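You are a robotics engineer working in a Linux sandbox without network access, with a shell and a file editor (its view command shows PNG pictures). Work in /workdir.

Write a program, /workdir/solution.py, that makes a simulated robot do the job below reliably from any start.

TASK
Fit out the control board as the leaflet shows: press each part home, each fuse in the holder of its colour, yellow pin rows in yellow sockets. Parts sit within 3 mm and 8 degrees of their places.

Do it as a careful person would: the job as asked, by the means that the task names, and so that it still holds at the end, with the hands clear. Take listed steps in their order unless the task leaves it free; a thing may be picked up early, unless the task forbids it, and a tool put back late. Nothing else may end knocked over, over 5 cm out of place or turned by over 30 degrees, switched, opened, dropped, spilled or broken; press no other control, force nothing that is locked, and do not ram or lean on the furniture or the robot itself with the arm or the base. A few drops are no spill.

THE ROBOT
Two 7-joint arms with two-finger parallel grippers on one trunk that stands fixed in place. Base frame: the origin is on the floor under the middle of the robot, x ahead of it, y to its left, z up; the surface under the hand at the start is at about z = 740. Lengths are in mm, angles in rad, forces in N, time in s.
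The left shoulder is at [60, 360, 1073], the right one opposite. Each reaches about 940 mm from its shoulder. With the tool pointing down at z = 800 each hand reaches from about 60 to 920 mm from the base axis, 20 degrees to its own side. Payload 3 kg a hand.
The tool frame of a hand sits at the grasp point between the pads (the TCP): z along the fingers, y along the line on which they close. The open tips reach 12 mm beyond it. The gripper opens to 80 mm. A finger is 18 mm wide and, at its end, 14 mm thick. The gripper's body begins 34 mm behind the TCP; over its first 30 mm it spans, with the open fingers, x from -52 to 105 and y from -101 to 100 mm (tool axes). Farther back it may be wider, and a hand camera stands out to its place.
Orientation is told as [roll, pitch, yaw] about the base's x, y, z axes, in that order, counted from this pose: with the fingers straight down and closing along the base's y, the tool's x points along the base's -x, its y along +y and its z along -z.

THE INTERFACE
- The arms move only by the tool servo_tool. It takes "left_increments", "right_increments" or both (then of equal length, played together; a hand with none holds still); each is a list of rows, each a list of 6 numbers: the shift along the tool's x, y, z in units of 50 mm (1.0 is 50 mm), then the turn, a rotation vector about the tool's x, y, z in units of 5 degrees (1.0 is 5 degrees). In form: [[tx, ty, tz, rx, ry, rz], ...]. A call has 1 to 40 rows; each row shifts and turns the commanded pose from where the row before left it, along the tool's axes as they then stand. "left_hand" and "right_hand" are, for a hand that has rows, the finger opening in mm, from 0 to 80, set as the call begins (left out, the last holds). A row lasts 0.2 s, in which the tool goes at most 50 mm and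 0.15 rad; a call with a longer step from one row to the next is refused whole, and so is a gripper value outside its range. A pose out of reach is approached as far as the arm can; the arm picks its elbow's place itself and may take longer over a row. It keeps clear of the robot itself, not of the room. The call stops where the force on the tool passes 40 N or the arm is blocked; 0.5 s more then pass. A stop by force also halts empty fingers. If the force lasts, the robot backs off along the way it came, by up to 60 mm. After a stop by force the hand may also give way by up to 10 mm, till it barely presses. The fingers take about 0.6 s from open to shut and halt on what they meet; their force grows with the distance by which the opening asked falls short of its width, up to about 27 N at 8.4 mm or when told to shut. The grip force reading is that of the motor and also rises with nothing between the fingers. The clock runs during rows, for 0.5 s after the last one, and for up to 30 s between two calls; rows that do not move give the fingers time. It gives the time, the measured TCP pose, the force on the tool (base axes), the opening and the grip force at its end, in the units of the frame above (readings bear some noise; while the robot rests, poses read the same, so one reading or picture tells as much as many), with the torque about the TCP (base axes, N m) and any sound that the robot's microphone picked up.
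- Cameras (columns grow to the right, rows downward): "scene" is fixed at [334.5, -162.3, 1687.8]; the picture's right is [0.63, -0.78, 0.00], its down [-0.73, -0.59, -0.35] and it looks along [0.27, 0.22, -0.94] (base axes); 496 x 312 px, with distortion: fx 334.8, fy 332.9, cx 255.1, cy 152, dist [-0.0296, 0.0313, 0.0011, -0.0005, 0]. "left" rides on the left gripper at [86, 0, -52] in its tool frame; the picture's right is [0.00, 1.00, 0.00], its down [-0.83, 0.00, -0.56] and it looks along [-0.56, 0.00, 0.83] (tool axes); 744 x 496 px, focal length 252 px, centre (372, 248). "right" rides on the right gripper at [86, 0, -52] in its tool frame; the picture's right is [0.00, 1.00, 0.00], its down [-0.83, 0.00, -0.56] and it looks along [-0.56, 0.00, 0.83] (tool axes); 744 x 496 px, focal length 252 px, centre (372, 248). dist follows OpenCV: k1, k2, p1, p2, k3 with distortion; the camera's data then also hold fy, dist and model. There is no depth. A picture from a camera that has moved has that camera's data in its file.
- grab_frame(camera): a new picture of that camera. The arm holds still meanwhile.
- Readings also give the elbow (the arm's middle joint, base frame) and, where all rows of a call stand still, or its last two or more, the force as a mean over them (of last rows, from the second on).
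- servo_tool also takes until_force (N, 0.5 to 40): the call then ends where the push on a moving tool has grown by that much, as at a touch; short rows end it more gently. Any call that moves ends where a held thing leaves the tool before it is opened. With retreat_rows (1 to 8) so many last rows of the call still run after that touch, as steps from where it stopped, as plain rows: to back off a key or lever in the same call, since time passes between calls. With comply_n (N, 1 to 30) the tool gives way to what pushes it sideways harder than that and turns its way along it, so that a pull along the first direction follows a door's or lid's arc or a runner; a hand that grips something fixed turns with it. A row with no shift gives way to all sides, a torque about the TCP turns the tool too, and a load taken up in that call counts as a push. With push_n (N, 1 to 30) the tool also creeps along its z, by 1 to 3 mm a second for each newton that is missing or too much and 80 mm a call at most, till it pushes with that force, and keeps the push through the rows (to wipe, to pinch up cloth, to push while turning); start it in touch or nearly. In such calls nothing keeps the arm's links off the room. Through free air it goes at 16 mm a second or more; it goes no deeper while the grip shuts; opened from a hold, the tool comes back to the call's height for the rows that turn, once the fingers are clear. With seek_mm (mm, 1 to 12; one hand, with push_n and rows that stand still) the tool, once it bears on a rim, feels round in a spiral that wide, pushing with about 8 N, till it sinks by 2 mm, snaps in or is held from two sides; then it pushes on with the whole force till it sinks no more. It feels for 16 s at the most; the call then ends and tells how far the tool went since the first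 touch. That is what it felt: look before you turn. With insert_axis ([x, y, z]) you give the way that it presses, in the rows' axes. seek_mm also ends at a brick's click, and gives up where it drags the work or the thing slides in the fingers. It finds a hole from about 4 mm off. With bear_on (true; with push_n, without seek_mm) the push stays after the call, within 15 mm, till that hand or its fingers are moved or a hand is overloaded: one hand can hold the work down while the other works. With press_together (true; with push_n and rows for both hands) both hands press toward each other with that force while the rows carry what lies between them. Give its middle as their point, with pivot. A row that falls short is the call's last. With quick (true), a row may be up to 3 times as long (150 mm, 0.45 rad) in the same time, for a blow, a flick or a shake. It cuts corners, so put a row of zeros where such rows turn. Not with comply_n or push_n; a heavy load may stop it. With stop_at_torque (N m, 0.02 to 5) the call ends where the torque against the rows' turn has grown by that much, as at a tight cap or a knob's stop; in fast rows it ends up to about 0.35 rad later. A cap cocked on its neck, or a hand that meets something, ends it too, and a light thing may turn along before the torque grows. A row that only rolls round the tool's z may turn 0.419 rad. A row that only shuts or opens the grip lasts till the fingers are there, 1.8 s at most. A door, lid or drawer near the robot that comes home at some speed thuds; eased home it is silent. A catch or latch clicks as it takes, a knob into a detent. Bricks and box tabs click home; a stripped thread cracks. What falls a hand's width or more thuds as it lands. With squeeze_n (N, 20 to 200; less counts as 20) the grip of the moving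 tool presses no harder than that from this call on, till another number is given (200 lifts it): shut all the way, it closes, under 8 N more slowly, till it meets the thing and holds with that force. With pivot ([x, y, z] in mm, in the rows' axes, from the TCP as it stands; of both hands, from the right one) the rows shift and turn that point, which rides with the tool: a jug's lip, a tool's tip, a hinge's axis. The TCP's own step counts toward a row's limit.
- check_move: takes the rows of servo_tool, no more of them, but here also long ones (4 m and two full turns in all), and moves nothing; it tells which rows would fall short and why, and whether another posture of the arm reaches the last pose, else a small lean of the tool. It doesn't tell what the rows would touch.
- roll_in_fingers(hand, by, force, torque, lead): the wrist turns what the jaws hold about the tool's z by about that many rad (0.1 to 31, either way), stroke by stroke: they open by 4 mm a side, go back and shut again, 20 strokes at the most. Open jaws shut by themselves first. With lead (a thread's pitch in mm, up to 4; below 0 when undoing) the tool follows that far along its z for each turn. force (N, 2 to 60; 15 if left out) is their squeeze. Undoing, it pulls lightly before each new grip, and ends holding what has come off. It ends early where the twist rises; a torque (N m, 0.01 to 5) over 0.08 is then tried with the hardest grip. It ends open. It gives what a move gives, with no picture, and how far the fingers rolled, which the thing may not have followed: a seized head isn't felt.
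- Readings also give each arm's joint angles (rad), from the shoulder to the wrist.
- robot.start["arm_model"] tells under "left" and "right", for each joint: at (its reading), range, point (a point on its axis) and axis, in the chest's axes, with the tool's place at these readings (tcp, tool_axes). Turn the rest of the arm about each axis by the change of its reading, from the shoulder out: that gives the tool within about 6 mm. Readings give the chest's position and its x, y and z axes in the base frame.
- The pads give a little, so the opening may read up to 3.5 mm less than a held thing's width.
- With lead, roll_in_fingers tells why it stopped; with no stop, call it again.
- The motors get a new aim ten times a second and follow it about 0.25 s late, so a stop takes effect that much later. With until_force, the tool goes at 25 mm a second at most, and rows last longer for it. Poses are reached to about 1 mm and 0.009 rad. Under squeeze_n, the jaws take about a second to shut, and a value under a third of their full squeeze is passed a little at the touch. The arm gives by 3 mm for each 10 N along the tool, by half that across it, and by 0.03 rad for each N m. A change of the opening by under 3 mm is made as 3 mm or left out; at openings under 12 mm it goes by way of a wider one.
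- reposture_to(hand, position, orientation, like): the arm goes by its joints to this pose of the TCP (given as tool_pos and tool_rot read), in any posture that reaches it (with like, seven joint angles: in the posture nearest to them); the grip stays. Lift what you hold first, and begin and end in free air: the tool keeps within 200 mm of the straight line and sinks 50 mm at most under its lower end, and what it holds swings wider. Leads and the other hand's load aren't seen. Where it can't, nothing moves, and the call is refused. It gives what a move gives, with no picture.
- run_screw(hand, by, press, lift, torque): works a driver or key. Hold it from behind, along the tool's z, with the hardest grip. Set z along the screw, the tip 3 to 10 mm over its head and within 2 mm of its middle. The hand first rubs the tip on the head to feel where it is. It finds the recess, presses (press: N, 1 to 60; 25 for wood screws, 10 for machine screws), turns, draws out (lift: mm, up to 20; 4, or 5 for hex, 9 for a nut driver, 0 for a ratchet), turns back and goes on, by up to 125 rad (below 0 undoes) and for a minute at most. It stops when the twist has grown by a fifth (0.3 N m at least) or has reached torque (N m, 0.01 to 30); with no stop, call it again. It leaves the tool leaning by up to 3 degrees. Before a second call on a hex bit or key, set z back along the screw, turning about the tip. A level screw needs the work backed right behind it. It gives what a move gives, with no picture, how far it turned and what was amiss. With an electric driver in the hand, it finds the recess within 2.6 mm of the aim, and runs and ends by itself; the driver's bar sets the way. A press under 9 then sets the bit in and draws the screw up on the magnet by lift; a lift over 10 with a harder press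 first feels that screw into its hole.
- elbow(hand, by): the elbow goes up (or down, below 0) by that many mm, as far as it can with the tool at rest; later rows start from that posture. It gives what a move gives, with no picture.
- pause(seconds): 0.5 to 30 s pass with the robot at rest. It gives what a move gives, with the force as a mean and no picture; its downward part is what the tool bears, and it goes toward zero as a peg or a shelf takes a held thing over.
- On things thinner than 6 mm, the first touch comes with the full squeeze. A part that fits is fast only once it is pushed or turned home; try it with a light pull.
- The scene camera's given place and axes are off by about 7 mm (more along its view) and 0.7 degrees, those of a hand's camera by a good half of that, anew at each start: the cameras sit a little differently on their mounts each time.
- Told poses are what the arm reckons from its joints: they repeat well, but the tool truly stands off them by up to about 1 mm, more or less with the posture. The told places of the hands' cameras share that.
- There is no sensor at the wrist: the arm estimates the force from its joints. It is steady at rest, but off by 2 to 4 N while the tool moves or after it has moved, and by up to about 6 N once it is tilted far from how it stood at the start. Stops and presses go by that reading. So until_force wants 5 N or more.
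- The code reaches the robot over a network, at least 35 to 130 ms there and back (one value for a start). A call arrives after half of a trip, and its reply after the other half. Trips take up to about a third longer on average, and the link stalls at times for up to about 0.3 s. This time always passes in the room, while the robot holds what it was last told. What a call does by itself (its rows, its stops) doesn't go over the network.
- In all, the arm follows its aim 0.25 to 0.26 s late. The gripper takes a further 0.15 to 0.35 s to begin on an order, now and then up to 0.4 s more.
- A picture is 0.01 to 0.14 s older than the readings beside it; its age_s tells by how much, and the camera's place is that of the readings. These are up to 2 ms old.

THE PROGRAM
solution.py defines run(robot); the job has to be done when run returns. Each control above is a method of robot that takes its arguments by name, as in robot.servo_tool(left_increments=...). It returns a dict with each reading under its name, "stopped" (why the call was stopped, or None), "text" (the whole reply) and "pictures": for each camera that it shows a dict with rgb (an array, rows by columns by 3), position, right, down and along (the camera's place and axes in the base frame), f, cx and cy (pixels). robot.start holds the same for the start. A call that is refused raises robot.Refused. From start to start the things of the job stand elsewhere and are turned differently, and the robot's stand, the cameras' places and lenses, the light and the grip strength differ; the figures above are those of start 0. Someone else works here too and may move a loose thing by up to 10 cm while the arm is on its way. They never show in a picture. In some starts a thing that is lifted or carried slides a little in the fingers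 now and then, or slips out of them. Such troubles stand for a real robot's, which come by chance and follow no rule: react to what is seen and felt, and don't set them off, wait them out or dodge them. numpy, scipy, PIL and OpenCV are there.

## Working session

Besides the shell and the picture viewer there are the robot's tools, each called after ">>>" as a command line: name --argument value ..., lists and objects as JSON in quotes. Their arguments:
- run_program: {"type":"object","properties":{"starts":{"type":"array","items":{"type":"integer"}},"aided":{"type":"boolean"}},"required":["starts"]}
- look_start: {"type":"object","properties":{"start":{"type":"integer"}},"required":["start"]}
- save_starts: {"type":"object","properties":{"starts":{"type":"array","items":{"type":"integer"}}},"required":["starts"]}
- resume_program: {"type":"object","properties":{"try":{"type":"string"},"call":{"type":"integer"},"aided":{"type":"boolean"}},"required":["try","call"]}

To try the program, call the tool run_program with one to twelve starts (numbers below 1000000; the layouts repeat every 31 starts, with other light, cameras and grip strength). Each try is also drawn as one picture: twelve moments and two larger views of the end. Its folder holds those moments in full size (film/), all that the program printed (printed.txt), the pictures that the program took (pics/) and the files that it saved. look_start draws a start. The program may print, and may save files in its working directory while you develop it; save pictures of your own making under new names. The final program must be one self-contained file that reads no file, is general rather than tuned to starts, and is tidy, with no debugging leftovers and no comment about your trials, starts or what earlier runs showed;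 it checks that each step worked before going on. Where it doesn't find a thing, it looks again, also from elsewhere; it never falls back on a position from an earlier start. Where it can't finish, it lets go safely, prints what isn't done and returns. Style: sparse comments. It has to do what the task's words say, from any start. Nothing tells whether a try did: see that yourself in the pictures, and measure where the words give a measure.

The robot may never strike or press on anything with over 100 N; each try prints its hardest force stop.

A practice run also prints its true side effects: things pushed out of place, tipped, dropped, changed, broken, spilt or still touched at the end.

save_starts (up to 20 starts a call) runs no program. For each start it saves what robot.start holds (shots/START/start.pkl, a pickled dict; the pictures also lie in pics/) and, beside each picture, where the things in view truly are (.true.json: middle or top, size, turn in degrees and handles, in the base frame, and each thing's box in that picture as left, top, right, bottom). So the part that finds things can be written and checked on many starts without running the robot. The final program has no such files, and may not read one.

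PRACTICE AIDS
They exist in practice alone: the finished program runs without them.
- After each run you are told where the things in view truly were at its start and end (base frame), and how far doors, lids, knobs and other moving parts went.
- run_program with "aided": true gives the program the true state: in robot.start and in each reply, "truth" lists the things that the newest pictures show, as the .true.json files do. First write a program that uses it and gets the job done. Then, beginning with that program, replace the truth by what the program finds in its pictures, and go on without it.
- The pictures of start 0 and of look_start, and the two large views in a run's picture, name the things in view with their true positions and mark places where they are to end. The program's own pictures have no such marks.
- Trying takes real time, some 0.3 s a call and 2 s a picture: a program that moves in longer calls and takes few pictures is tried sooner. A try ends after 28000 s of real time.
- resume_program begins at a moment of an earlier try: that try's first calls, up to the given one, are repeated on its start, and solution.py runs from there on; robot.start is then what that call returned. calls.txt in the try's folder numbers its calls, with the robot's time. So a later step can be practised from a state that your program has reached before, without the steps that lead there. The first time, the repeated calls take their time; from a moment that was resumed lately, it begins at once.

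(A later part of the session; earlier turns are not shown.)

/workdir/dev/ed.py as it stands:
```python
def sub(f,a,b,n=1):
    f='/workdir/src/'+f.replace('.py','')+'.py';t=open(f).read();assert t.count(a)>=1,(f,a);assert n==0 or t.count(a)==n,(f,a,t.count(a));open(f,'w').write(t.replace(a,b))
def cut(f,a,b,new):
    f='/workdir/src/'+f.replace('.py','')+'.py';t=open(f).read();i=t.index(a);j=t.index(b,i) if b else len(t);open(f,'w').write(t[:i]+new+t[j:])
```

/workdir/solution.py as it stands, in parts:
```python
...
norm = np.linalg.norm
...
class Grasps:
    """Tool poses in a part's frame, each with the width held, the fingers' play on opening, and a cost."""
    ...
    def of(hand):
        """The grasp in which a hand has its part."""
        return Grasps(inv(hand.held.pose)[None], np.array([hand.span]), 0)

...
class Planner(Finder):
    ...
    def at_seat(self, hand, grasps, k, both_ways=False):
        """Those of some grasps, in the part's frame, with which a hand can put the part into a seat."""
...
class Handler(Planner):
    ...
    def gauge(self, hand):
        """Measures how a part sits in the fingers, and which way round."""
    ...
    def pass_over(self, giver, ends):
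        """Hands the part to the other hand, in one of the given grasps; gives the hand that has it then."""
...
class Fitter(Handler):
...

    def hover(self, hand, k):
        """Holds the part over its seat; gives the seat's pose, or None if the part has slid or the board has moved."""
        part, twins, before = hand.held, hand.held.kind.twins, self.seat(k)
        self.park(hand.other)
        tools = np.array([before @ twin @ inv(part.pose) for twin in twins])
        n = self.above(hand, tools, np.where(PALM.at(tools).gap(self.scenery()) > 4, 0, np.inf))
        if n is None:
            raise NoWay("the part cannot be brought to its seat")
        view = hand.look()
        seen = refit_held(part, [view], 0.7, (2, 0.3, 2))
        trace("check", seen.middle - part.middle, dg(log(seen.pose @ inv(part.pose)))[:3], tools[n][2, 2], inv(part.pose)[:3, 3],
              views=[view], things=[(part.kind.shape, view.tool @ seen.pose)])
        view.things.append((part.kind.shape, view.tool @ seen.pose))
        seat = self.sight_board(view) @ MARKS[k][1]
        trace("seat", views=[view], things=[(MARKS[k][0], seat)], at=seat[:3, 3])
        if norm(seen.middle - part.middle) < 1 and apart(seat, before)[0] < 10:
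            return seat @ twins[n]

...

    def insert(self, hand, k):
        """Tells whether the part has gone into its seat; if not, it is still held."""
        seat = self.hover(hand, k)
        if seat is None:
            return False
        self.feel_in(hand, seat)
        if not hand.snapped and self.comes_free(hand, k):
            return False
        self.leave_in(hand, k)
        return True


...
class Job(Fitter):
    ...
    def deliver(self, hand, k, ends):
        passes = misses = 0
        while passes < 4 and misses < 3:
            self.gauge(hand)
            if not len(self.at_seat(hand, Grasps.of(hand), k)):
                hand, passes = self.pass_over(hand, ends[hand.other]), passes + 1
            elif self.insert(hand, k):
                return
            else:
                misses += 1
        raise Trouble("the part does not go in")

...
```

```bash
cd /workdir && export OMP_NUM_THREADS=1 && python3 - <<'E'
exec(open('/workdir/dev/ed.py').read())
sub('85_seating','def hover(self, hand, k):','def hover(self, hand, k, slack):')
sub('85_seating','if norm(seen.middle - part.middle) < 1 and apart','if norm(seen.middle - part.middle) < slack and apart')
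sub('85_seating','def insert(self, hand, k):','def insert(self, hand, k, slack):')
sub('85_seating','seat = self.hover(hand, k)','seat = self.hover(hand, k, slack)')
sub('90_job','''        while passes < 4 and misses < 3:
            self.gauge(hand)
            if not len(self.at_seat(hand, Grasps.of(hand), k)):
                hand, passes = self.pass_over(hand, ends[hand.other]), passes + 1
            elif self.insert(hand, k):
''','''        while passes < 5 and misses < 3:
            self.gauge(hand)
            if not len(self.at_seat(hand, Grasps.of(hand), k)):
                hand, passes = self.pass_over(hand, ends[hand.other]), passes + 1
            elif self.insert(hand, k, 1 + 0.5 * misses):
''')
E
grep -n "hover(\|insert(" src/*.py; python3 final.py; cp solution.py final_047.py; cp -r src src_047; sed -n 1,620p solution.py
```

```text
src/85_seating.py:48:    def hover(self, hand, k, slack):
src/85_seating.py:182:    def insert(self, hand, k, slack):
src/85_seating.py:184:        seat = self.hover(hand, k, slack)
src/90_job.py:47:            elif self.insert(hand, k, 1 + 0.5 * misses):
UNDEFINED top k
UNDEFINED top prisms
UNDEFINED top at
UNDEFINED top x
UNDEFINED top y
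UNDEFINED top side
UNDEFINED top paint
UNDEFINED top shape
UNDEFINED top lead
UNDEFINED top name
never read set()
long [] lines 2645 []
"""Fits out the control board: finds each part, turns it upright between the hands and presses it home."""
from contextlib import suppress
from functools import cached_property
from itertools import product

import cv2
import numpy as np
from numpy.lib.stride_tricks import sliding_window_view
from scipy.ndimage import maximum_filter
from scipy.optimize import least_squares
from scipy.sparse.csgraph import shortest_path
from scipy.spatial import ConvexHull
from scipy.spatial.transform import Rotation

HANDS = ("left", "right")
inv = np.linalg.inv
norm = np.linalg.norm


class Trouble(Exception):
    """A step did not work."""


class NoWay(Trouble):
    """A move is not possible, and was not made."""


class Lost(Trouble):
    """A part is not where it was thought to be."""

    def __init__(self, kind, at, fell=False):
        super().__init__(f"the {kind.name} {'slipped out' if fell else 'has to be found anew'} at {at.round()}")
        self.kind, self.at, self.fell = kind, at, fell


# ---------------------------------------------------------------- geometry

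def frame(rot=None, at=(0, 0, 0)):
    pose = np.eye(4)
    if rot is not None:
        pose[:3, :3] = rot
    pose[:3, 3] = at
    return pose


def shift(x=0.0, y=0.0, z=0.0):
    return frame(at=(x, y, z))


def turn(x=0.0, y=0.0, z=0.0):
    """A turn by a rotation vector given in degrees."""
    return exp(np.r_[np.radians([x, y, z]), 0, 0, 0])


def exp(step):
    return frame(cv2.Rodrigues(np.array(step[:3], float))[0], step[3:6])


def log(pose):
    return np.r_[Rotation.from_matrix(pose[:3, :3]).as_rotvec(), pose[:3, 3]]


def apart(a, b):
    """Distance in mm and angle in degrees between two poses."""
    d = log(inv(a) @ b)
    return norm(d[3:]), np.degrees(norm(d[:3]))


def apply(pose, points):
    return np.asarray(points, float) @ pose[:3, :3].T + pose[:3, 3]


def placed(pose, at):
    return frame(pose[:3, :3], at)


def between(a, b, share):
    d = log(inv(a) @ b) * share
    return a @ exp(d)


def unit(v):
    return np.asarray(v, float) / norm(v)


def align(a, b):
    """The least turn that takes direction a to direction b."""
    return frame(Rotation.align_vectors([b], [a])[0].as_matrix())


def level(pose):
    return placed(align(pose[:3, 2], (0, 0, 1)) @ pose, pose[:3, 3])


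def stiffness(degrees, mm):
    """Information matrix of a pose known to so many degrees and mm about and along its axes."""
    return np.diag(np.r_[np.radians(np.broadcast_to(degrees, 3)), np.broadcast_to(mm, 3)] ** -2.0)


def carry(pose):
    """Maps a small step of frame A, in its own axes, to that of the frame at A @ pose."""
    rot, at = pose[:3, :3], pose[:3, 3]
    out = np.zeros((6, 6))
    out[:3, :3] = out[3:, 3:] = rot.T
    out[3:, :3] = -rot.T @ np.cross(np.eye(3), at)
    return out


DOWN = turn(y=180)


# ---------------------------------------------------------------- shapes

PAINT = {
    "white": (205, 205, 205), "black": (32, 32, 34), "grey": (120, 120, 123), "steel": (150, 148, 145),
    "gold": (165, 120, 45), "yellow": (205, 170, 35), "blue": (25, 55, 150), "navy": (15, 35, 105),
    "red": (190, 45, 42), "wine": (150, 40, 42), "purple": (70, 35, 115), "green": (75, 175, 100),
    "mint": (110, 210, 140), "slate": (65, 65, 70), "copper": (150, 100, 80), "ivory": (185, 185, 187),
    "finger": (150, 150, 147), "pad": (28, 27, 26), "screen": (14, 15, 22), "wood": (175, 140, 90),
    "board": (35, 115, 60),
    "yellow slot": (130, 105, 15), "black slot": (14, 14, 15), "red slot": (120, 25, 22),
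    "blue slot": (15, 30, 95), "ivory slot": (85, 85, 87), "mint slot": (35, 110, 60),
}
PAINTS = list(PAINT)


def block(x, y, wide, deep, z0, z1, paint):
    return [(x + i * wide / 2, y + j * deep / 2) for i, j in ((-1, -1), (1, -1), (1, 1), (-1, 1))], z0, z1, paint


def wedge(y0, y1, front, back, z0, z1, paint):
    return [(-front / 2, y0), (front / 2, y0), (back / 2, y1), (-back / 2, y1)], z0, z1, paint


def disc(x, y, radius, z0, z1, paint):
    a = np.arange(8) * np.pi / 4 + np.pi / 8
    return np.c_[x + radius * np.cos(a), y + radius * np.sin(a)], z0, z1, paint


def merged(prisms):
    """The same prisms, with rows of pins or fins as one block."""
    rows = {}
    for outline, z0, z1, paint in prisms:
        xs = np.array(outline)[:, 0]
        rows.setdefault((xs.min(), xs.max(), z0, z1, paint), []).append(outline)
    out = []
    for (x0, x1, *rest), row in rows.items():
        ys = np.concatenate(row)[:, 1]
        whole = block((x0 + x1) / 2, (ys.min() + ys.max()) / 2, x1 - x0, np.ptp(ys), *rest)
        out.append((row[0], *rest) if len(row) == 1 else whole)
    return out


class Shape:
    """A thing built of upright prisms (outline, bottom, top, paint); a flat prism is a mark on a top."""

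    def __init__(self, prisms):
        verts, self.faces, normals, owner, paints, low, high = [], [], [], [], [], [], []
        for k, (outline, z0, z1, paint) in enumerate(prisms):
            outline, n, base = np.array(outline, float), len(outline), len(verts)
            verts += [(*p, z) for z in (z0, z1) for p in outline]
            sides = [(base + n + np.arange(n), (0, 0, 1))]
            if z1 > z0:
                sides.append((base + np.arange(n), (0, 0, -1)))
                for i in range(n):
                    j = (i + 1) % n
                    dx, dy = outline[j] - outline[i]
                    sides.append((base + np.array([i, j, n + j, n + i]), unit((dy, -dx, 0))))
            for face, normal in sides:
                self.faces.append(face)
                normals.append(normal)
                owner.append(k)
                paints.append(PAINTS.index(paint))
            low.append((*outline.min(0), z0))
            high.append((*outline.max(0), z1))
        self.verts, self.normals, self.owner = np.array(verts), np.array(normals, float), np.array(owner)
        self.low, self.high = np.array(low), np.array(high)
        self.offsets = (self.normals * self.verts[[f[0] for f in self.faces]]).sum(1)
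        axis = abs(self.normals).argmax(1)
        self.tints = np.array(paints) * 6 + axis * 2 + (self.normals[np.arange(len(axis)), axis] > 0)
        self.centre = (self.verts.min(0) + self.verts.max(0)) / 2
        self.radius = norm(self.verts - self.centre, axis=1).max()
        self.below = self.high[:, None] <= self.low[None] + 1e-6
        self.orders = {}

    def order(self, eye):
        """The faces that look toward the eye, the hindmost first."""
        under, over = eye < self.high, eye > self.low
        key = under.tobytes() + over.tobytes()
        if key not in self.orders:
            above = self.below.transpose(1, 0, 2)
            hides = ((~self.below | under[:, None]) & (~above | over[:, None])).all(2)
            meshed = ~(self.below | above).any(2)
            hides = np.where(meshed, np.tri(len(hides), k=-1, dtype=bool), hides)
            np.fill_diagonal(hides, False)
            rank = np.zeros(len(hides), int)
            for _ in rank:
                new = (hides * (rank + 1)).max(1)
                if (new == rank).all():
                    break
                rank = new
            self.orders[key] = np.argsort(rank[self.owner], kind="stable")
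        faces = self.orders[key]
        return faces[(self.normals @ eye > self.offsets + 1e-3)[faces]]


# ---------------------------------------------------------------- the things of the job
# A part's origin lies in the plane on which it seats, with its pins below; a socket's lies in its top.

def headers(half, count, pin=0.55, long=5.78):
    prisms, (low, high) = [], CARD
    for x, paint in ((-half, "yellow"), (half, "black")):
        prisms += [block(x, 0, 2.26, count * 2.54, 0, low, paint),
                   block(x, 0, 2.06, count * 2.54, high, high + 0.5, paint)]
        prisms += [block(x, (k - (count - 1) / 2) * 2.54, pin, pin, -long, 0, "gold") for k in range(count)]
    return prisms


def driver(root=6.73, wide=8.8, deep=13.86, fin=0.98):
    fins = [block(0, k * (deep - fin), wide, fin, root, 15.5, "navy") for k in np.linspace(-1, 1, 6) / 2]
    return headers(6.35, 8) + [
        block(0, 0, 15.33, 20.29, *CARD, "white"), block(0, 0, wide, deep, CARD[1], root, "navy")] + fins


def radio():
    return headers(8.89, 8) + [
        block(0, 0, 20.3, 25.41, *CARD, "purple"), block(0, -2.97, 13.14, 15.95, CARD[1], 7.1, "steel"),
        block(0, 9.35, 13.45, 5.04, CARD[1], CARD[1], "copper")]


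def display(top=8.49):
    return headers(16.51, 4) + [
        block(0, 0, 36.36, 25.51, *CARD, "wine"), block(0, 0, 28.02, 22.13, CARD[1], top, "white"),
        block(0, 0, 24.68, 17.67, top, top, "screen")]


def fuse(paint, lip=9.71):
    return [block(side * 4.59, 0, 4.95, 0.55, -6.78, 0, "steel") for side in (-1, 1)] + [
        block(0, 0, 18.47, 3.85, 0, lip, paint), block(0, 0, 18.92, 4.6, lip, 12.38, paint)]


def relay(wide=5.99, thick=0.55, long=8.77, x=5.45, top=23.14):
    return [block(-x, 0, wide, thick, -long, 0, "gold"), block(x, 0, thick, wide, -long, 0, "gold"),
            block(0, 0, 22.6, 14.94, 0, top, "grey"), block(-8.04, 0, 4.78, 11.91, top, top, "white")]


def plug(top=13.45, deep=11.5):
    return [wedge(-3.15, 3.13, 14.17, 9.46, -7.52, 0, "green"), block(0, 0, 14.78, deep, 0, top, "green")] + [
        prism for side in (-1, 1) for prism in (disc(side * 3.51, 0, 2.04, top, top + 0.55, "steel"),
                                                block(side * 3.8, -deep / 2 - 0.05, 4.08, 0.1, 2.94, 7.96, "slate"))]


def strips(half, count):
    return [prism for x, paint in ((-half, "yellow"), (half, "black")) for prism in (
        block(x, 0, 3.9, count * 2.54 + 1.11, -STRIP, 0, paint),
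        block(x, 0, 1.61, count * 2.54 - 0.69, 0, 0, paint + " slot"))]


def holder(paint):
    return [block(0, 0, 18.94, 8.24, -HOLDER, 0, paint)] + [
        block(side * 4.61, 0, 6.51, 1.86, 0, 0, paint + " slot") for side in (-1, 1)]


def relay_socket(x=5.51, long=14.13, wide=8.9, slot=7.44, slit=1.93):
    return [block(-(wide + long) / 4, 0, 2 * x - wide / 2 + long / 2, wide, -BASE, 0, "ivory"),
            block(x, 0, wide, long, -BASE, 0, "ivory"),
            block(-x, 0, slot, slit, 0, 0, "ivory slot"), block(x, 0, slit, slot, 0, 0, "ivory slot")]


def plug_socket(outer=5.26, inner=3.45):
    return [wedge(-outer, outer, 19.8, 12.97, -SHROUD, 0, "mint"), wedge(-inner, inner, 14.46, 9.74, 0, 0, "mint slot")]


def finger(pad=9.36, root=-5.03, tip=10.34, knee=-22.23, outer=26.09, inner=17.95, half=8.31, wide=8.04):
    """Its x is the tool's y from the pad's face, its y the tool's z."""
    return [([(0, root), (pad, root), (pad, tip), (0, tip)], -half, half, "pad"),
            ([(pad, root), (14.81, root), (14.41, tip), (pad, tip)], -half, half, "finger"),
            ([(inner, knee), (outer, knee), (16.15, root), (7.95, root)], -wide, wide, "finger"),
            ([(inner, -34), (outer, -34), (outer, knee), (inner, knee)], -wide, wide, "finger"),
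            ([(12, -34), (inner, -34), (inner, knee), (13, knee)], -wide, wide, "finger")]


CARD = 2.45, 4.17
STRIP, HOLDER, BASE, SHROUD = 7.65, 9.1, 9.85, 7.84
FINGER = Shape(finger())
PARTS = {"driver": driver(), "radio": radio(), "red fuse": fuse("red"), "blue fuse": fuse("blue"), "relay": relay(),
         "display": display(), "plug": plug()}

# The seats in the leaflet's order, on the board whose origin is the middle of its top face.
SEATS = [("driver", strips(6.35, 8), (-60 + 29 * k, 32, STRIP)) for k in range(4)] + [
    ("radio", strips(8.89, 8), (59.94, 29.97, STRIP)),
    ("red fuse", holder("red"), (-21.17, -2.65, HOLDER)), ("blue fuse", holder("blue"), (11.84, -2.75, HOLDER)),
    ("relay", relay_socket(), (-57.7, -2.56, BASE)), ("display", strips(16.51, 4), (53.91, -21.74, STRIP))] + [
    ("plug", plug_socket(), (-62.16 + 29 * k, -37.56, SHROUD)) for k in range(3)]
MARKS = [(Shape(prisms), shift(*at)) for _, prisms, at in SEATS]
MARKS += [(Shape([block(0, 0, 11.74, 11.09, 0, 0.46, "slate")]), shift(19.74, -43.87))]
MARKS += [(Shape([disc(0, 0, 2.61, 0, 1.06, "white")]), shift(x * 75.89, y * 50.89)) for x in (-1, 1) for y in (-1, 1)]

KIT_TOP, TABLE_TOP = -12.2, -26.2
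NESTS = [([block(0, 0, 8.66, 18.08, 0, 10.51, "slate")], (x, y)) for x in (-234.92, -183.13) for y in (8.1, 65.91)]
NESTS += [([block(0, 0, 13.4, 23.2, 0, 10.5, "slate")], (-127.6, 66.2)),
          ([block(0, 0, 28.5, 23.2, 0, 10.5, "slate")], (-134.7, -2.6))]
NESTS += [([block(0, 0, 21.13, 7.44, 0, 7.94, "slate")], (x, 60.53)) for x in (140.1, 194.72)]
NESTS += [([block(0, side * 5.74, 23.27, 2.18, 0, 10.35, "slate") for side in (-1, 1)]
           + [block(side * 10.72, 0, 2.32, 9, 0, 9.66, "slate") for side in (-1, 1)], (164.72, 3.63))]
NESTS += [([wedge(-6.3, 7.53, 22.47, 15.13, 0, 8.16, "slate")], (x, -59.3)) for x in (130.19, 179.63, 229.52)]
NESTS = [(Shape(prisms), shift(*at, KIT_TOP + 0.4)) for prisms, at in NESTS]
TRAY = Shape([block(0, 0, 176, 126, KIT_TOP, -2, "black"), block(0, 0, 160, 110, -2, -0.1, "board")] + [
    block(x * 88, y * 61, 16, 22, KIT_TOP, 0, "slate") for x in (-1, 1) for y in (-1, 1)])


def fingers(width):
    """The two fingers as things in the tool's frame."""
    return [(FINGER, turn(z=yaw) @ shift(y=width / 2) @ frame(np.eye(3)[:, [1, 2, 0]])) for yaw in (0, 180)]


# ---------------------------------------------------------------- fitting shapes to pictures

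GREY, WOOD = unit((1, 1, 1)), unit((196, 160, 108))
WARM = unit(WOOD - GREY * (WOOD @ GREY))


def paint_priors():
    colours = np.array(list(PAINT.values()), float)
    springs = []
    for colour in colours:
        along = unit(colour)
        pale = np.ones(3) - along * along.sum()
        spring = 0.04 * np.eye(3) + 1.2 * (np.eye(3) - np.outer(along, along))
        if norm(pale) > 0.2:
            spring -= 0.85 * np.outer(unit(pale), unit(pale))
        else:
            spring -= 0.8 * np.outer(WARM, WARM)
        springs.append(spring)
    return colours, np.array(springs)


COLOURS, SPRINGS = paint_priors()
GLOSS = np.array([1 if paint in ("grey", "steel", "screen", "wood", "board") else 0.6 for paint in PAINTS], np.float32)


def blurred(image, sigma):
    return cv2.GaussianBlur(image, (0, 0), sigma, borderType=cv2.BORDER_REPLICATE)


def chroma(image):
    red, green, blue = np.moveaxis(image / (image.sum(-1, keepdims=True) + 40), -1, 0)
    return np.dstack([red - green, (red + green) / 2 - blue]).astype(np.float32)


def strangeness(image, wooden=0.5):
    """How far each pixel's colour is from that of the grey table (wooden 0), the kit board (1) or either."""
< truncated lines 369-372 >
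...east * limit, most * limit)
    off = np.maximum(abs(image @ np.cross(GREY, WARM)) - 0.03 * light, 0)
    return np.hypot(excess, off).astype(np.float32)


def lattice(pose, xs, ys):
    x, y = np.meshgrid(xs, ys)
    return apply(pose, np.stack([x, y, 0 * x], -1))


class View:
    """A picture with the pose of its camera; things that stand in it are listed as (shape, pose)."""

    def __init__(self, image, pose, focal, centre, blur=1.0, things=()):
        self.image, self.pose, self.focal, self.centre = image, pose, focal, np.array(centre, float)
        self.blur, self.things = blur, list(things)

    def project(self, points):
        p = apply(inv(self.pose), points)
        return p[..., :2] / np.maximum(p[..., 2:], 1.0) * self.focal + self.centre

    def sees(self, point, border=15):
        u, v = self.project(point)
        return border < u < self.image.shape[1] - border and border < v < BODY_ROW - border

    def sample(self, points, image=None):
        """What the picture, or a map of the same size, shows at a grid of points; NaN where it shows nothing."""
        uv = self.project(points).astype(np.float32) - 0.5
        image = (self.image if image is None else image)[:BODY_ROW]
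        return cv2.remap(image, uv[..., 0], uv[..., 1], cv2.INTER_LINEAR, borderValue=(np.nan,) * 3)

    def covered(self, things, border):
        mask = np.zeros(self.image.shape[:2], np.uint8)
        for shape, pose in things:
            points = apply(pose, shape.verts)
            if apply(inv(self.pose), points)[:, 2].min() > 5:
                for k in np.unique(shape.owner):
                    corners = np.concatenate([shape.faces[f] for f in np.flatnonzero(shape.owner == k)])
                    cv2.fillConvexPoly(mask, cv2.convexHull(self.project(points[corners]).astype(np.int32)), 1)
        return cv2.dilate(mask, np.ones((2 * border + 1,) * 2)) > 0

    def ground(self, plane):
        """For each pixel, where its ray meets the x-y plane of a frame."""
        camera = inv(plane) @ self.pose
        rows, cols = np.indices(self.image.shape[:2], np.float32)
        slopes = (np.dstack([cols, rows]) + 0.5 - self.centre) / self.focal
        rays = np.dstack([slopes, np.ones_like(rows)]) @ camera[:3, :3].T
        return camera[:2, 3] - rays[..., :2] * camera[2, 3] / np.minimum(rays[..., 2:], -1e-3)


BODY_ROW = 440  # below this row a hand camera sees its own gripper
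ECHO = 16  # neighbouring pixels err alike, so about this many count as one


class Patch:
    """A window of a view, in which a shape is drawn and compared with what the camera saw."""

    def __init__(self, view, shape, points, border=8, step=1, fine=3, things=None, plain=0.0, strict=0.05, lead=None):
        uv = view.project(points)
        low = np.maximum(np.floor(uv.min(0)) - border, 0).astype(int)
        high = np.minimum(np.ceil(uv.max(0)) + border, (view.image.shape[1], BODY_ROW)).astype(int)
        self.w, self.h = w, h = np.maximum(high - low, 0) // step
        self.empty = min(w, h) < 6
        if self.empty:
            return
        self.view, self.shape, self.step, self.fine, self.strict = view, shape, step, fine, strict
        crop = view.image[low[1]:low[1] + h * step, low[0]:low[0] + w * step]
        self.image = blurred(cv2.resize(crop, (w, h), interpolation=cv2.INTER_AREA), 0.6)
        self.blur = np.hypot(view.blur / step, 0.6)
        self.focal = view.focal * fine / step
        self.centre = (view.centre - low) * fine / step - 0.5
        self.cell = (np.arange(h * fine)[:, None] // fine * w + np.arange(w * fine) // fine).astype(np.int32)
        self.to_camera, self.lead = inv(view.pose), np.eye(4) if lead is None else lead
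        self.scale = 9 + 0.09 * float(np.median(self.image.mean(2)))
        self.backdrop = np.zeros(self.cell.shape, np.int32)
        self.depth = np.zeros(self.cell.shape, np.float32)
        tints = [-1]
        for k, (thing, pose) in enumerate(view.things if things is None else things):
            middle = apply(self.to_camera @ pose, thing.centre)
            slant = np.hypot(1, middle[:2] / max(middle[2], 1))
            span = thing.radius * slant * view.focal / max(middle[2] - thing.radius, 1)
            if (abs(view.project(apply(pose, thing.centre)) - (low + high) / 2) > (high - low) / 2 + span).any():
                continue
            labels, planes = self.draw(thing, self.to_camera @ pose)
            rows, cols = np.nonzero(labels)
            face = labels[rows, cols].astype(int) - 1
            near = self.nearness(planes[face], rows, cols)
            keep = near > self.depth[rows, cols]
            rows, cols = rows[keep], cols[keep]
            self.depth[rows, cols] = near[keep]
            self.backdrop[rows, cols] = face[keep] + len(tints)
            tints += list(thing.tints + 6 * len(PAINTS) * (k + 1))
        self.first = len(tints)
        self.hidden = bool(self.depth.any())
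        kinds, self.group = np.unique(np.r_[tints, shape.tints], return_inverse=True)
        self.paint = kinds // 6 % len(PAINTS)
        self.gloss = GLOSS[self.paint] if step < 3 else np.maximum(GLOSS[self.paint] * 2 - 1.2, 0)
        self.floor = (self.paint == PAINTS.index("wood")) | (kinds < 0)
        self.gloss[self.floor] = 1
        wood = (self.floor & (kinds > 0))[self.group[self.backdrop]].astype(np.float32)
        wooden = cv2.blur(cv2.resize(wood, (w, h), interpolation=cv2.INTER_AREA), (1 + 6 // step | 1,) * 2)
        self.strange = plain * np.minimum(strangeness(self.image, wooden), 3 * self.scale) ** 2

    def draw(self, shape, pose):
        rot, at = pose[:3, :3], pose[:3, 3]
        p = shape.verts @ rot.T + at
        uv = p[:, :2] / np.maximum(p[:, 2:], 5.0) * self.focal + self.centre
        uv = np.round(uv * 16).astype(np.int32)
        labels = np.zeros(self.cell.shape, np.uint16)
        if p[:, 2].min() > 5:
            for k in shape.order(-at @ rot):
                cv2.fillConvexPoly(labels, uv[shape.faces[k]], int(k) + 1, cv2.LINE_8, 4)
        normals = shape.normals @ rot.T
        reach = shape.offsets + normals @ at
        return labels, normals / np.where(abs(reach) < 1e-3, 1e-3, reach)[:, None]

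    def nearness(self, planes, rows, cols):
        x, y = (cols - self.centre[0]) / self.focal, (rows - self.centre[1]) / self.focal
        return planes[:, 0] * x + planes[:, 1] * y + planes[:, 2]

    def colours(self, cover, groups, wanted, weight):
        """Colours of the face groups: those that explain the picture best while keeping near their paint."""
        n = len(groups)
        springs = SPRINGS[self.paint[groups]] * (self.strict * cover.sum(0) * ~self.floor[groups] + 1)[:, None, None]
        paints = COLOURS[self.paint[groups]]
        pull = np.einsum("kij,kj->ki", springs, paints)
        weighted = cover.T * weight
        system = np.zeros((3 * n + 1, 3 * n + 1))
        system[:-1, :-1] = np.kron(weighted @ cover, np.eye(3))
        index = np.arange(3 * n).reshape(n, 3)
        system[index[:, :, None], index[:, None, :]] += springs
        system[:-1, -1] = system[-1, :-1] = -pull.ravel()
        system[-1, -1] = (pull * paints).sum() + 1e-3
        answer = np.linalg.solve(system, np.r_[(weighted @ wanted).ravel(), 0])
        colours = answer[:-1].reshape(n, 3)
        off = colours - answer[-1] * paints
        return colours.astype(np.float32), np.einsum("ki,kij,kj->", off, springs, off)

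    def colour_misfit(self, pose, weight):
        """The misfit, with more weight on hues that are not those of the paints."""
        cost = self.compare(pose, False)[0]
        cover, paints, ground = self.painted
        drawn = (cover @ paints + ground).reshape(self.image.shape)
        return cost + weight * ((chroma(drawn) - chroma(self.image)) ** 2).sum()

    def gain(self, pose):
        """The share of the misfit that the shape at this pose takes away."""
        return 1 - self.compare(pose, False)[0] / self.compare(None, False)[0]

    def compare(self, pose, slope=True):
        """The misfit at this pose and, with slope, its normal equations for a step in the shape's axes."""
        w, h, fine = self.w, self.h, self.fine
        seen = shift(z=-1000) if pose is None else self.to_camera @ pose @ self.lead
        labels, planes = self.draw(self.shape, seen)
        if self.hidden:
            rows, cols = np.nonzero((labels > 0) & (self.depth > 0))
            behind = self.nearness(planes[labels[rows, cols] - 1], rows, cols) < self.depth[rows, cols]
            labels[rows[behind], cols[behind]] = 0
        tags = self.group[np.where(labels > 0, labels + (self.first - 1), self.backdrop)]
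        groups = np.flatnonzero(np.bincount(np.r_[0, tags.ravel()]))
        self.area = np.count_nonzero(labels) / fine ** 2
        slope = slope and self.area >= 3
        index = np.zeros(len(self.paint), np.int32)
        index[groups] = np.arange(len(groups))
        tags, n = index[tags], len(groups)
        cover = np.bincount((self.cell * n + tags).ravel(), minlength=w * h * n).astype(np.float32)
        cover = blurred(cover.reshape(h, w, n) / fine ** 2, self.blur).reshape(h, w, n)
        bare = cover[..., :1]
        clear = np.clip(cv2.erode(bare, np.ones((3, 3))) * 10 - 9, 0, 1)
        sure = (clear / (1 + self.strange / 40) + 1e-7).astype(np.float32)[..., None]
        stack = np.concatenate([self.image * sure, sure], 2)
        wide = cv2.resize(blurred(cv2.resize(stack, None, fx=0.25, fy=0.25, interpolation=cv2.INTER_AREA), 2), (w, h))
        stack = blurred(stack, 2.0) + 0.02 * wide
        ground = (stack[..., :3] / stack[..., 3:]).reshape(-1, 3)
        uncovered = cover.reshape(-1, n) @ self.floor[groups]
        cover, bare = cover.reshape(-1, n)[:, 1:], bare.reshape(-1, 1)
        wanted = self.image.reshape(-1, 3) - bare * ground
        weight = np.ones(w * h, np.float32)
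        inside = np.clip(cover.max(1, initial=0, keepdims=True) * 10 - 9, 0, 1)
        gloss = cover @ self.gloss[groups[1:], None] / (blurred(inside.reshape(h, w), 2).reshape(-1, 1) + 0.1)
        for _ in range(2):
            colours, strain = self.colours(cover, groups[1:], wanted, weight)
            drawn = cover @ colours
            miss, tint = wanted - drawn, drawn - drawn.mean(1, keepdims=True)
            shade = gloss * blurred((miss * inside).reshape(h, w, 3), 2).reshape(-1, 3)
            tint *= (shade * tint).sum(1, keepdims=True) / ((tint * tint).sum(1, keepdims=True) + 150)
            miss -= 0.8 * (shade.mean(1, keepdims=True) + tint) + 0.2 * shade
            size = (miss * miss).sum(1) / (3 * self.scale ** 2)
            weight = 1 / np.sqrt(1 + size)
        self.miss, paints = miss, COLOURS[self.paint[groups[1:]]]
        paints = np.where(self.floor[groups[1:], None], colours, paints * abs(colours.sum(1) / paints.sum(1))[:, None])
        self.painted = cover, paints, bare * ground
        cost = (2 / weight - 2).sum() + (strain + uncovered @ self.strange.ravel()) / (3 * self.scale ** 2)
        if not slope:
            return cost, np.zeros((6, 6)), np.zeros(6)

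        # Each step between two drawn samples is a bit of edge that moves with the nearer surface.
        palette = np.r_[np.zeros((1, 3), np.float32), colours]
        span = 1 / np.maximum(apply(seen, self.shape.centre)[2] + np.array([1, -1]) * self.shape.radius, 5)
        cells, values = [], []
        for axis, (dr, dc) in enumerate(((0, 1), (1, 0))):
            rows, cols = np.nonzero(tags[dr:, dc:] != tags[:h * fine - dr, :w * fine - dc])
            near, moves, shades = [], [], []
            for r, c in ((rows, cols), (rows + dr, cols + dc)):
                face = labels[r, c].astype(int)
                own = np.clip(self.nearness(planes[face - 1], r, c), *span)
                near.append(np.where(face > 0, own, self.depth[r, c]))
                moves.append(face > 0)
                shades.append(np.where(tags[r, c, None] > 0, palette[tags[r, c]], ground[self.cell[r, c]]))
            keep = np.where(near[0] > near[1], moves[0], moves[1])
            rows, cols, close = rows[keep], cols[keep], np.maximum(*near)[keep, None]
            ray = np.c_[(cols - self.centre[0]) / self.focal, (rows - self.centre[1]) / self.focal, np.ones(len(rows))]
            push = (np.eye(3)[axis] - ray[:, axis, None] * np.eye(3)[2]) * close * self.focal @ seen[:3, :3]
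            lever = (ray / close - seen[:3, 3]) @ seen[:3, :3]
            flow = np.c_[np.cross(lever, push), push]
            values.append(((shades[0] - shades[1])[keep, :, None] * flow[:, None]).reshape(-1, 18))
            cells.append(self.cell[rows, cols])
        spots = (np.concatenate(cells)[:, None] * 18 + np.arange(18)).ravel()
        change = np.bincount(spots, np.concatenate(values).ravel(), w * h * 18).astype(np.float32)
        change = blurred(change.reshape(h, w, 18) / fine ** 2, self.blur).reshape(-1, 6)
        weighted = change.T * (np.repeat(weight, 3) / (3 * self.scale ** 2))
        link = carry(self.lead)
        return cost, link.T @ (weighted @ change) @ link, link.T @ (weighted @ miss.ravel())


def fit(patches, pose, prior, slack=0.0, rounds=12):
    """Moves a pose till the patches match. prior is (pose, information); each view may be off by slack mm.

    Returns the pose, its misfit and the information that the pictures gave on it."""
    patches = [p for p in patches if not p.empty]
    centre, spring = prior[0], prior[1] * ECHO
    views = list(dict.fromkeys(p.view for p in patches))
    n = 6 + 3 * len(views)
    give = ECHO * max(slack, 1e-3) ** -2
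    offsets, best, gain = np.zeros((len(views), 3)), None, 1.0
    for _ in range(rounds + 1):
        system, pull = np.diag(np.r_[np.zeros(6), np.full(n - 6, give)]), np.r_[np.zeros(6), -give * offsets.ravel()]
        away = log(inv(pose) @ centre)
        cost = away @ spring @ away + give * (offsets ** 2).sum()
        for patch in patches:
            k = views.index(patch.view)
            misfit, square, slope = patch.compare(pose @ shift(*offsets[k]))
            link = np.eye(6, n)
            link[3:, 6 + 3 * k:9 + 3 * k] = np.eye(3)
            system += link.T @ square @ link
            pull += link.T @ slope
            cost += misfit
        if best is None or cost < best[1]:
            known = system[:6, :6] - system[:6, 6:] @ np.linalg.solve(system[6:, 6:], system[6:, :6])
            system[:6, :6] += spring
            pull[:6] += spring @ away
            step = np.linalg.solve(system + 0.002 * np.diag(np.diag(system)), pull)
            best, gain = (pose, cost, known, offsets), min(gain * 1.5, 2.0)
            if max(abs(step[:3]).max() * 15, abs(step[3:]).max()) < 0.01:
                break
        else:
            gain /= 3
            if gain < 0.15:
                break
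        pose = best[0] @ exp(gain * step[:6])
        offsets = best[3] + gain * step[6:].reshape(-1, 3)
    return best[:3]


def sharpness(patches, pose):
```

```bash
cd /workdir && python3 - <<'E'
import random
random.seed()
out=[];used=set()
for lay in (23,30):
    out.append(lay+31*random.randrange(1,300));used.add(lay)
while len(out)<10:
    n=random.randrange(31,10000)
    if n%31 not in used: used.add(n%31);out.append(n)
print(out,[n%31 for n in out])
E
grep -n "#" solution.py | grep -v "^.*# -----" | head -40
```

```text
[7401, 4959, 9683, 7165, 3043, 3323, 5454, 5799, 4374, 4647] [23, 30, 11, 4, 5, 6, 29, 2, 3, 28]
208:# A part's origin lies in the plane on which it seats, with its pins below; a socket's lies in its top.
289:# The seats in the leaflet's order, on the board whose origin is the middle of its top face.
406:BODY_ROW = 440  # below this row a hand camera sees its own gripper
407:ECHO = 16  # neighbouring pixels err alike, so about this many count as one
552:        # Each step between two drawn samples is a bit of edge that moves with the nearer surface.
787:GIVE = 0.3  # mm for each N along the tool
1942:HEADERS = "driver", "radio", "display"  # their pins stick in a pad that presses on them
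1943:ROCKING = {"radio": 8, "display": 2, "driver": 1}  # gripped across its pin rows, a part may tip when an end pin catches
```

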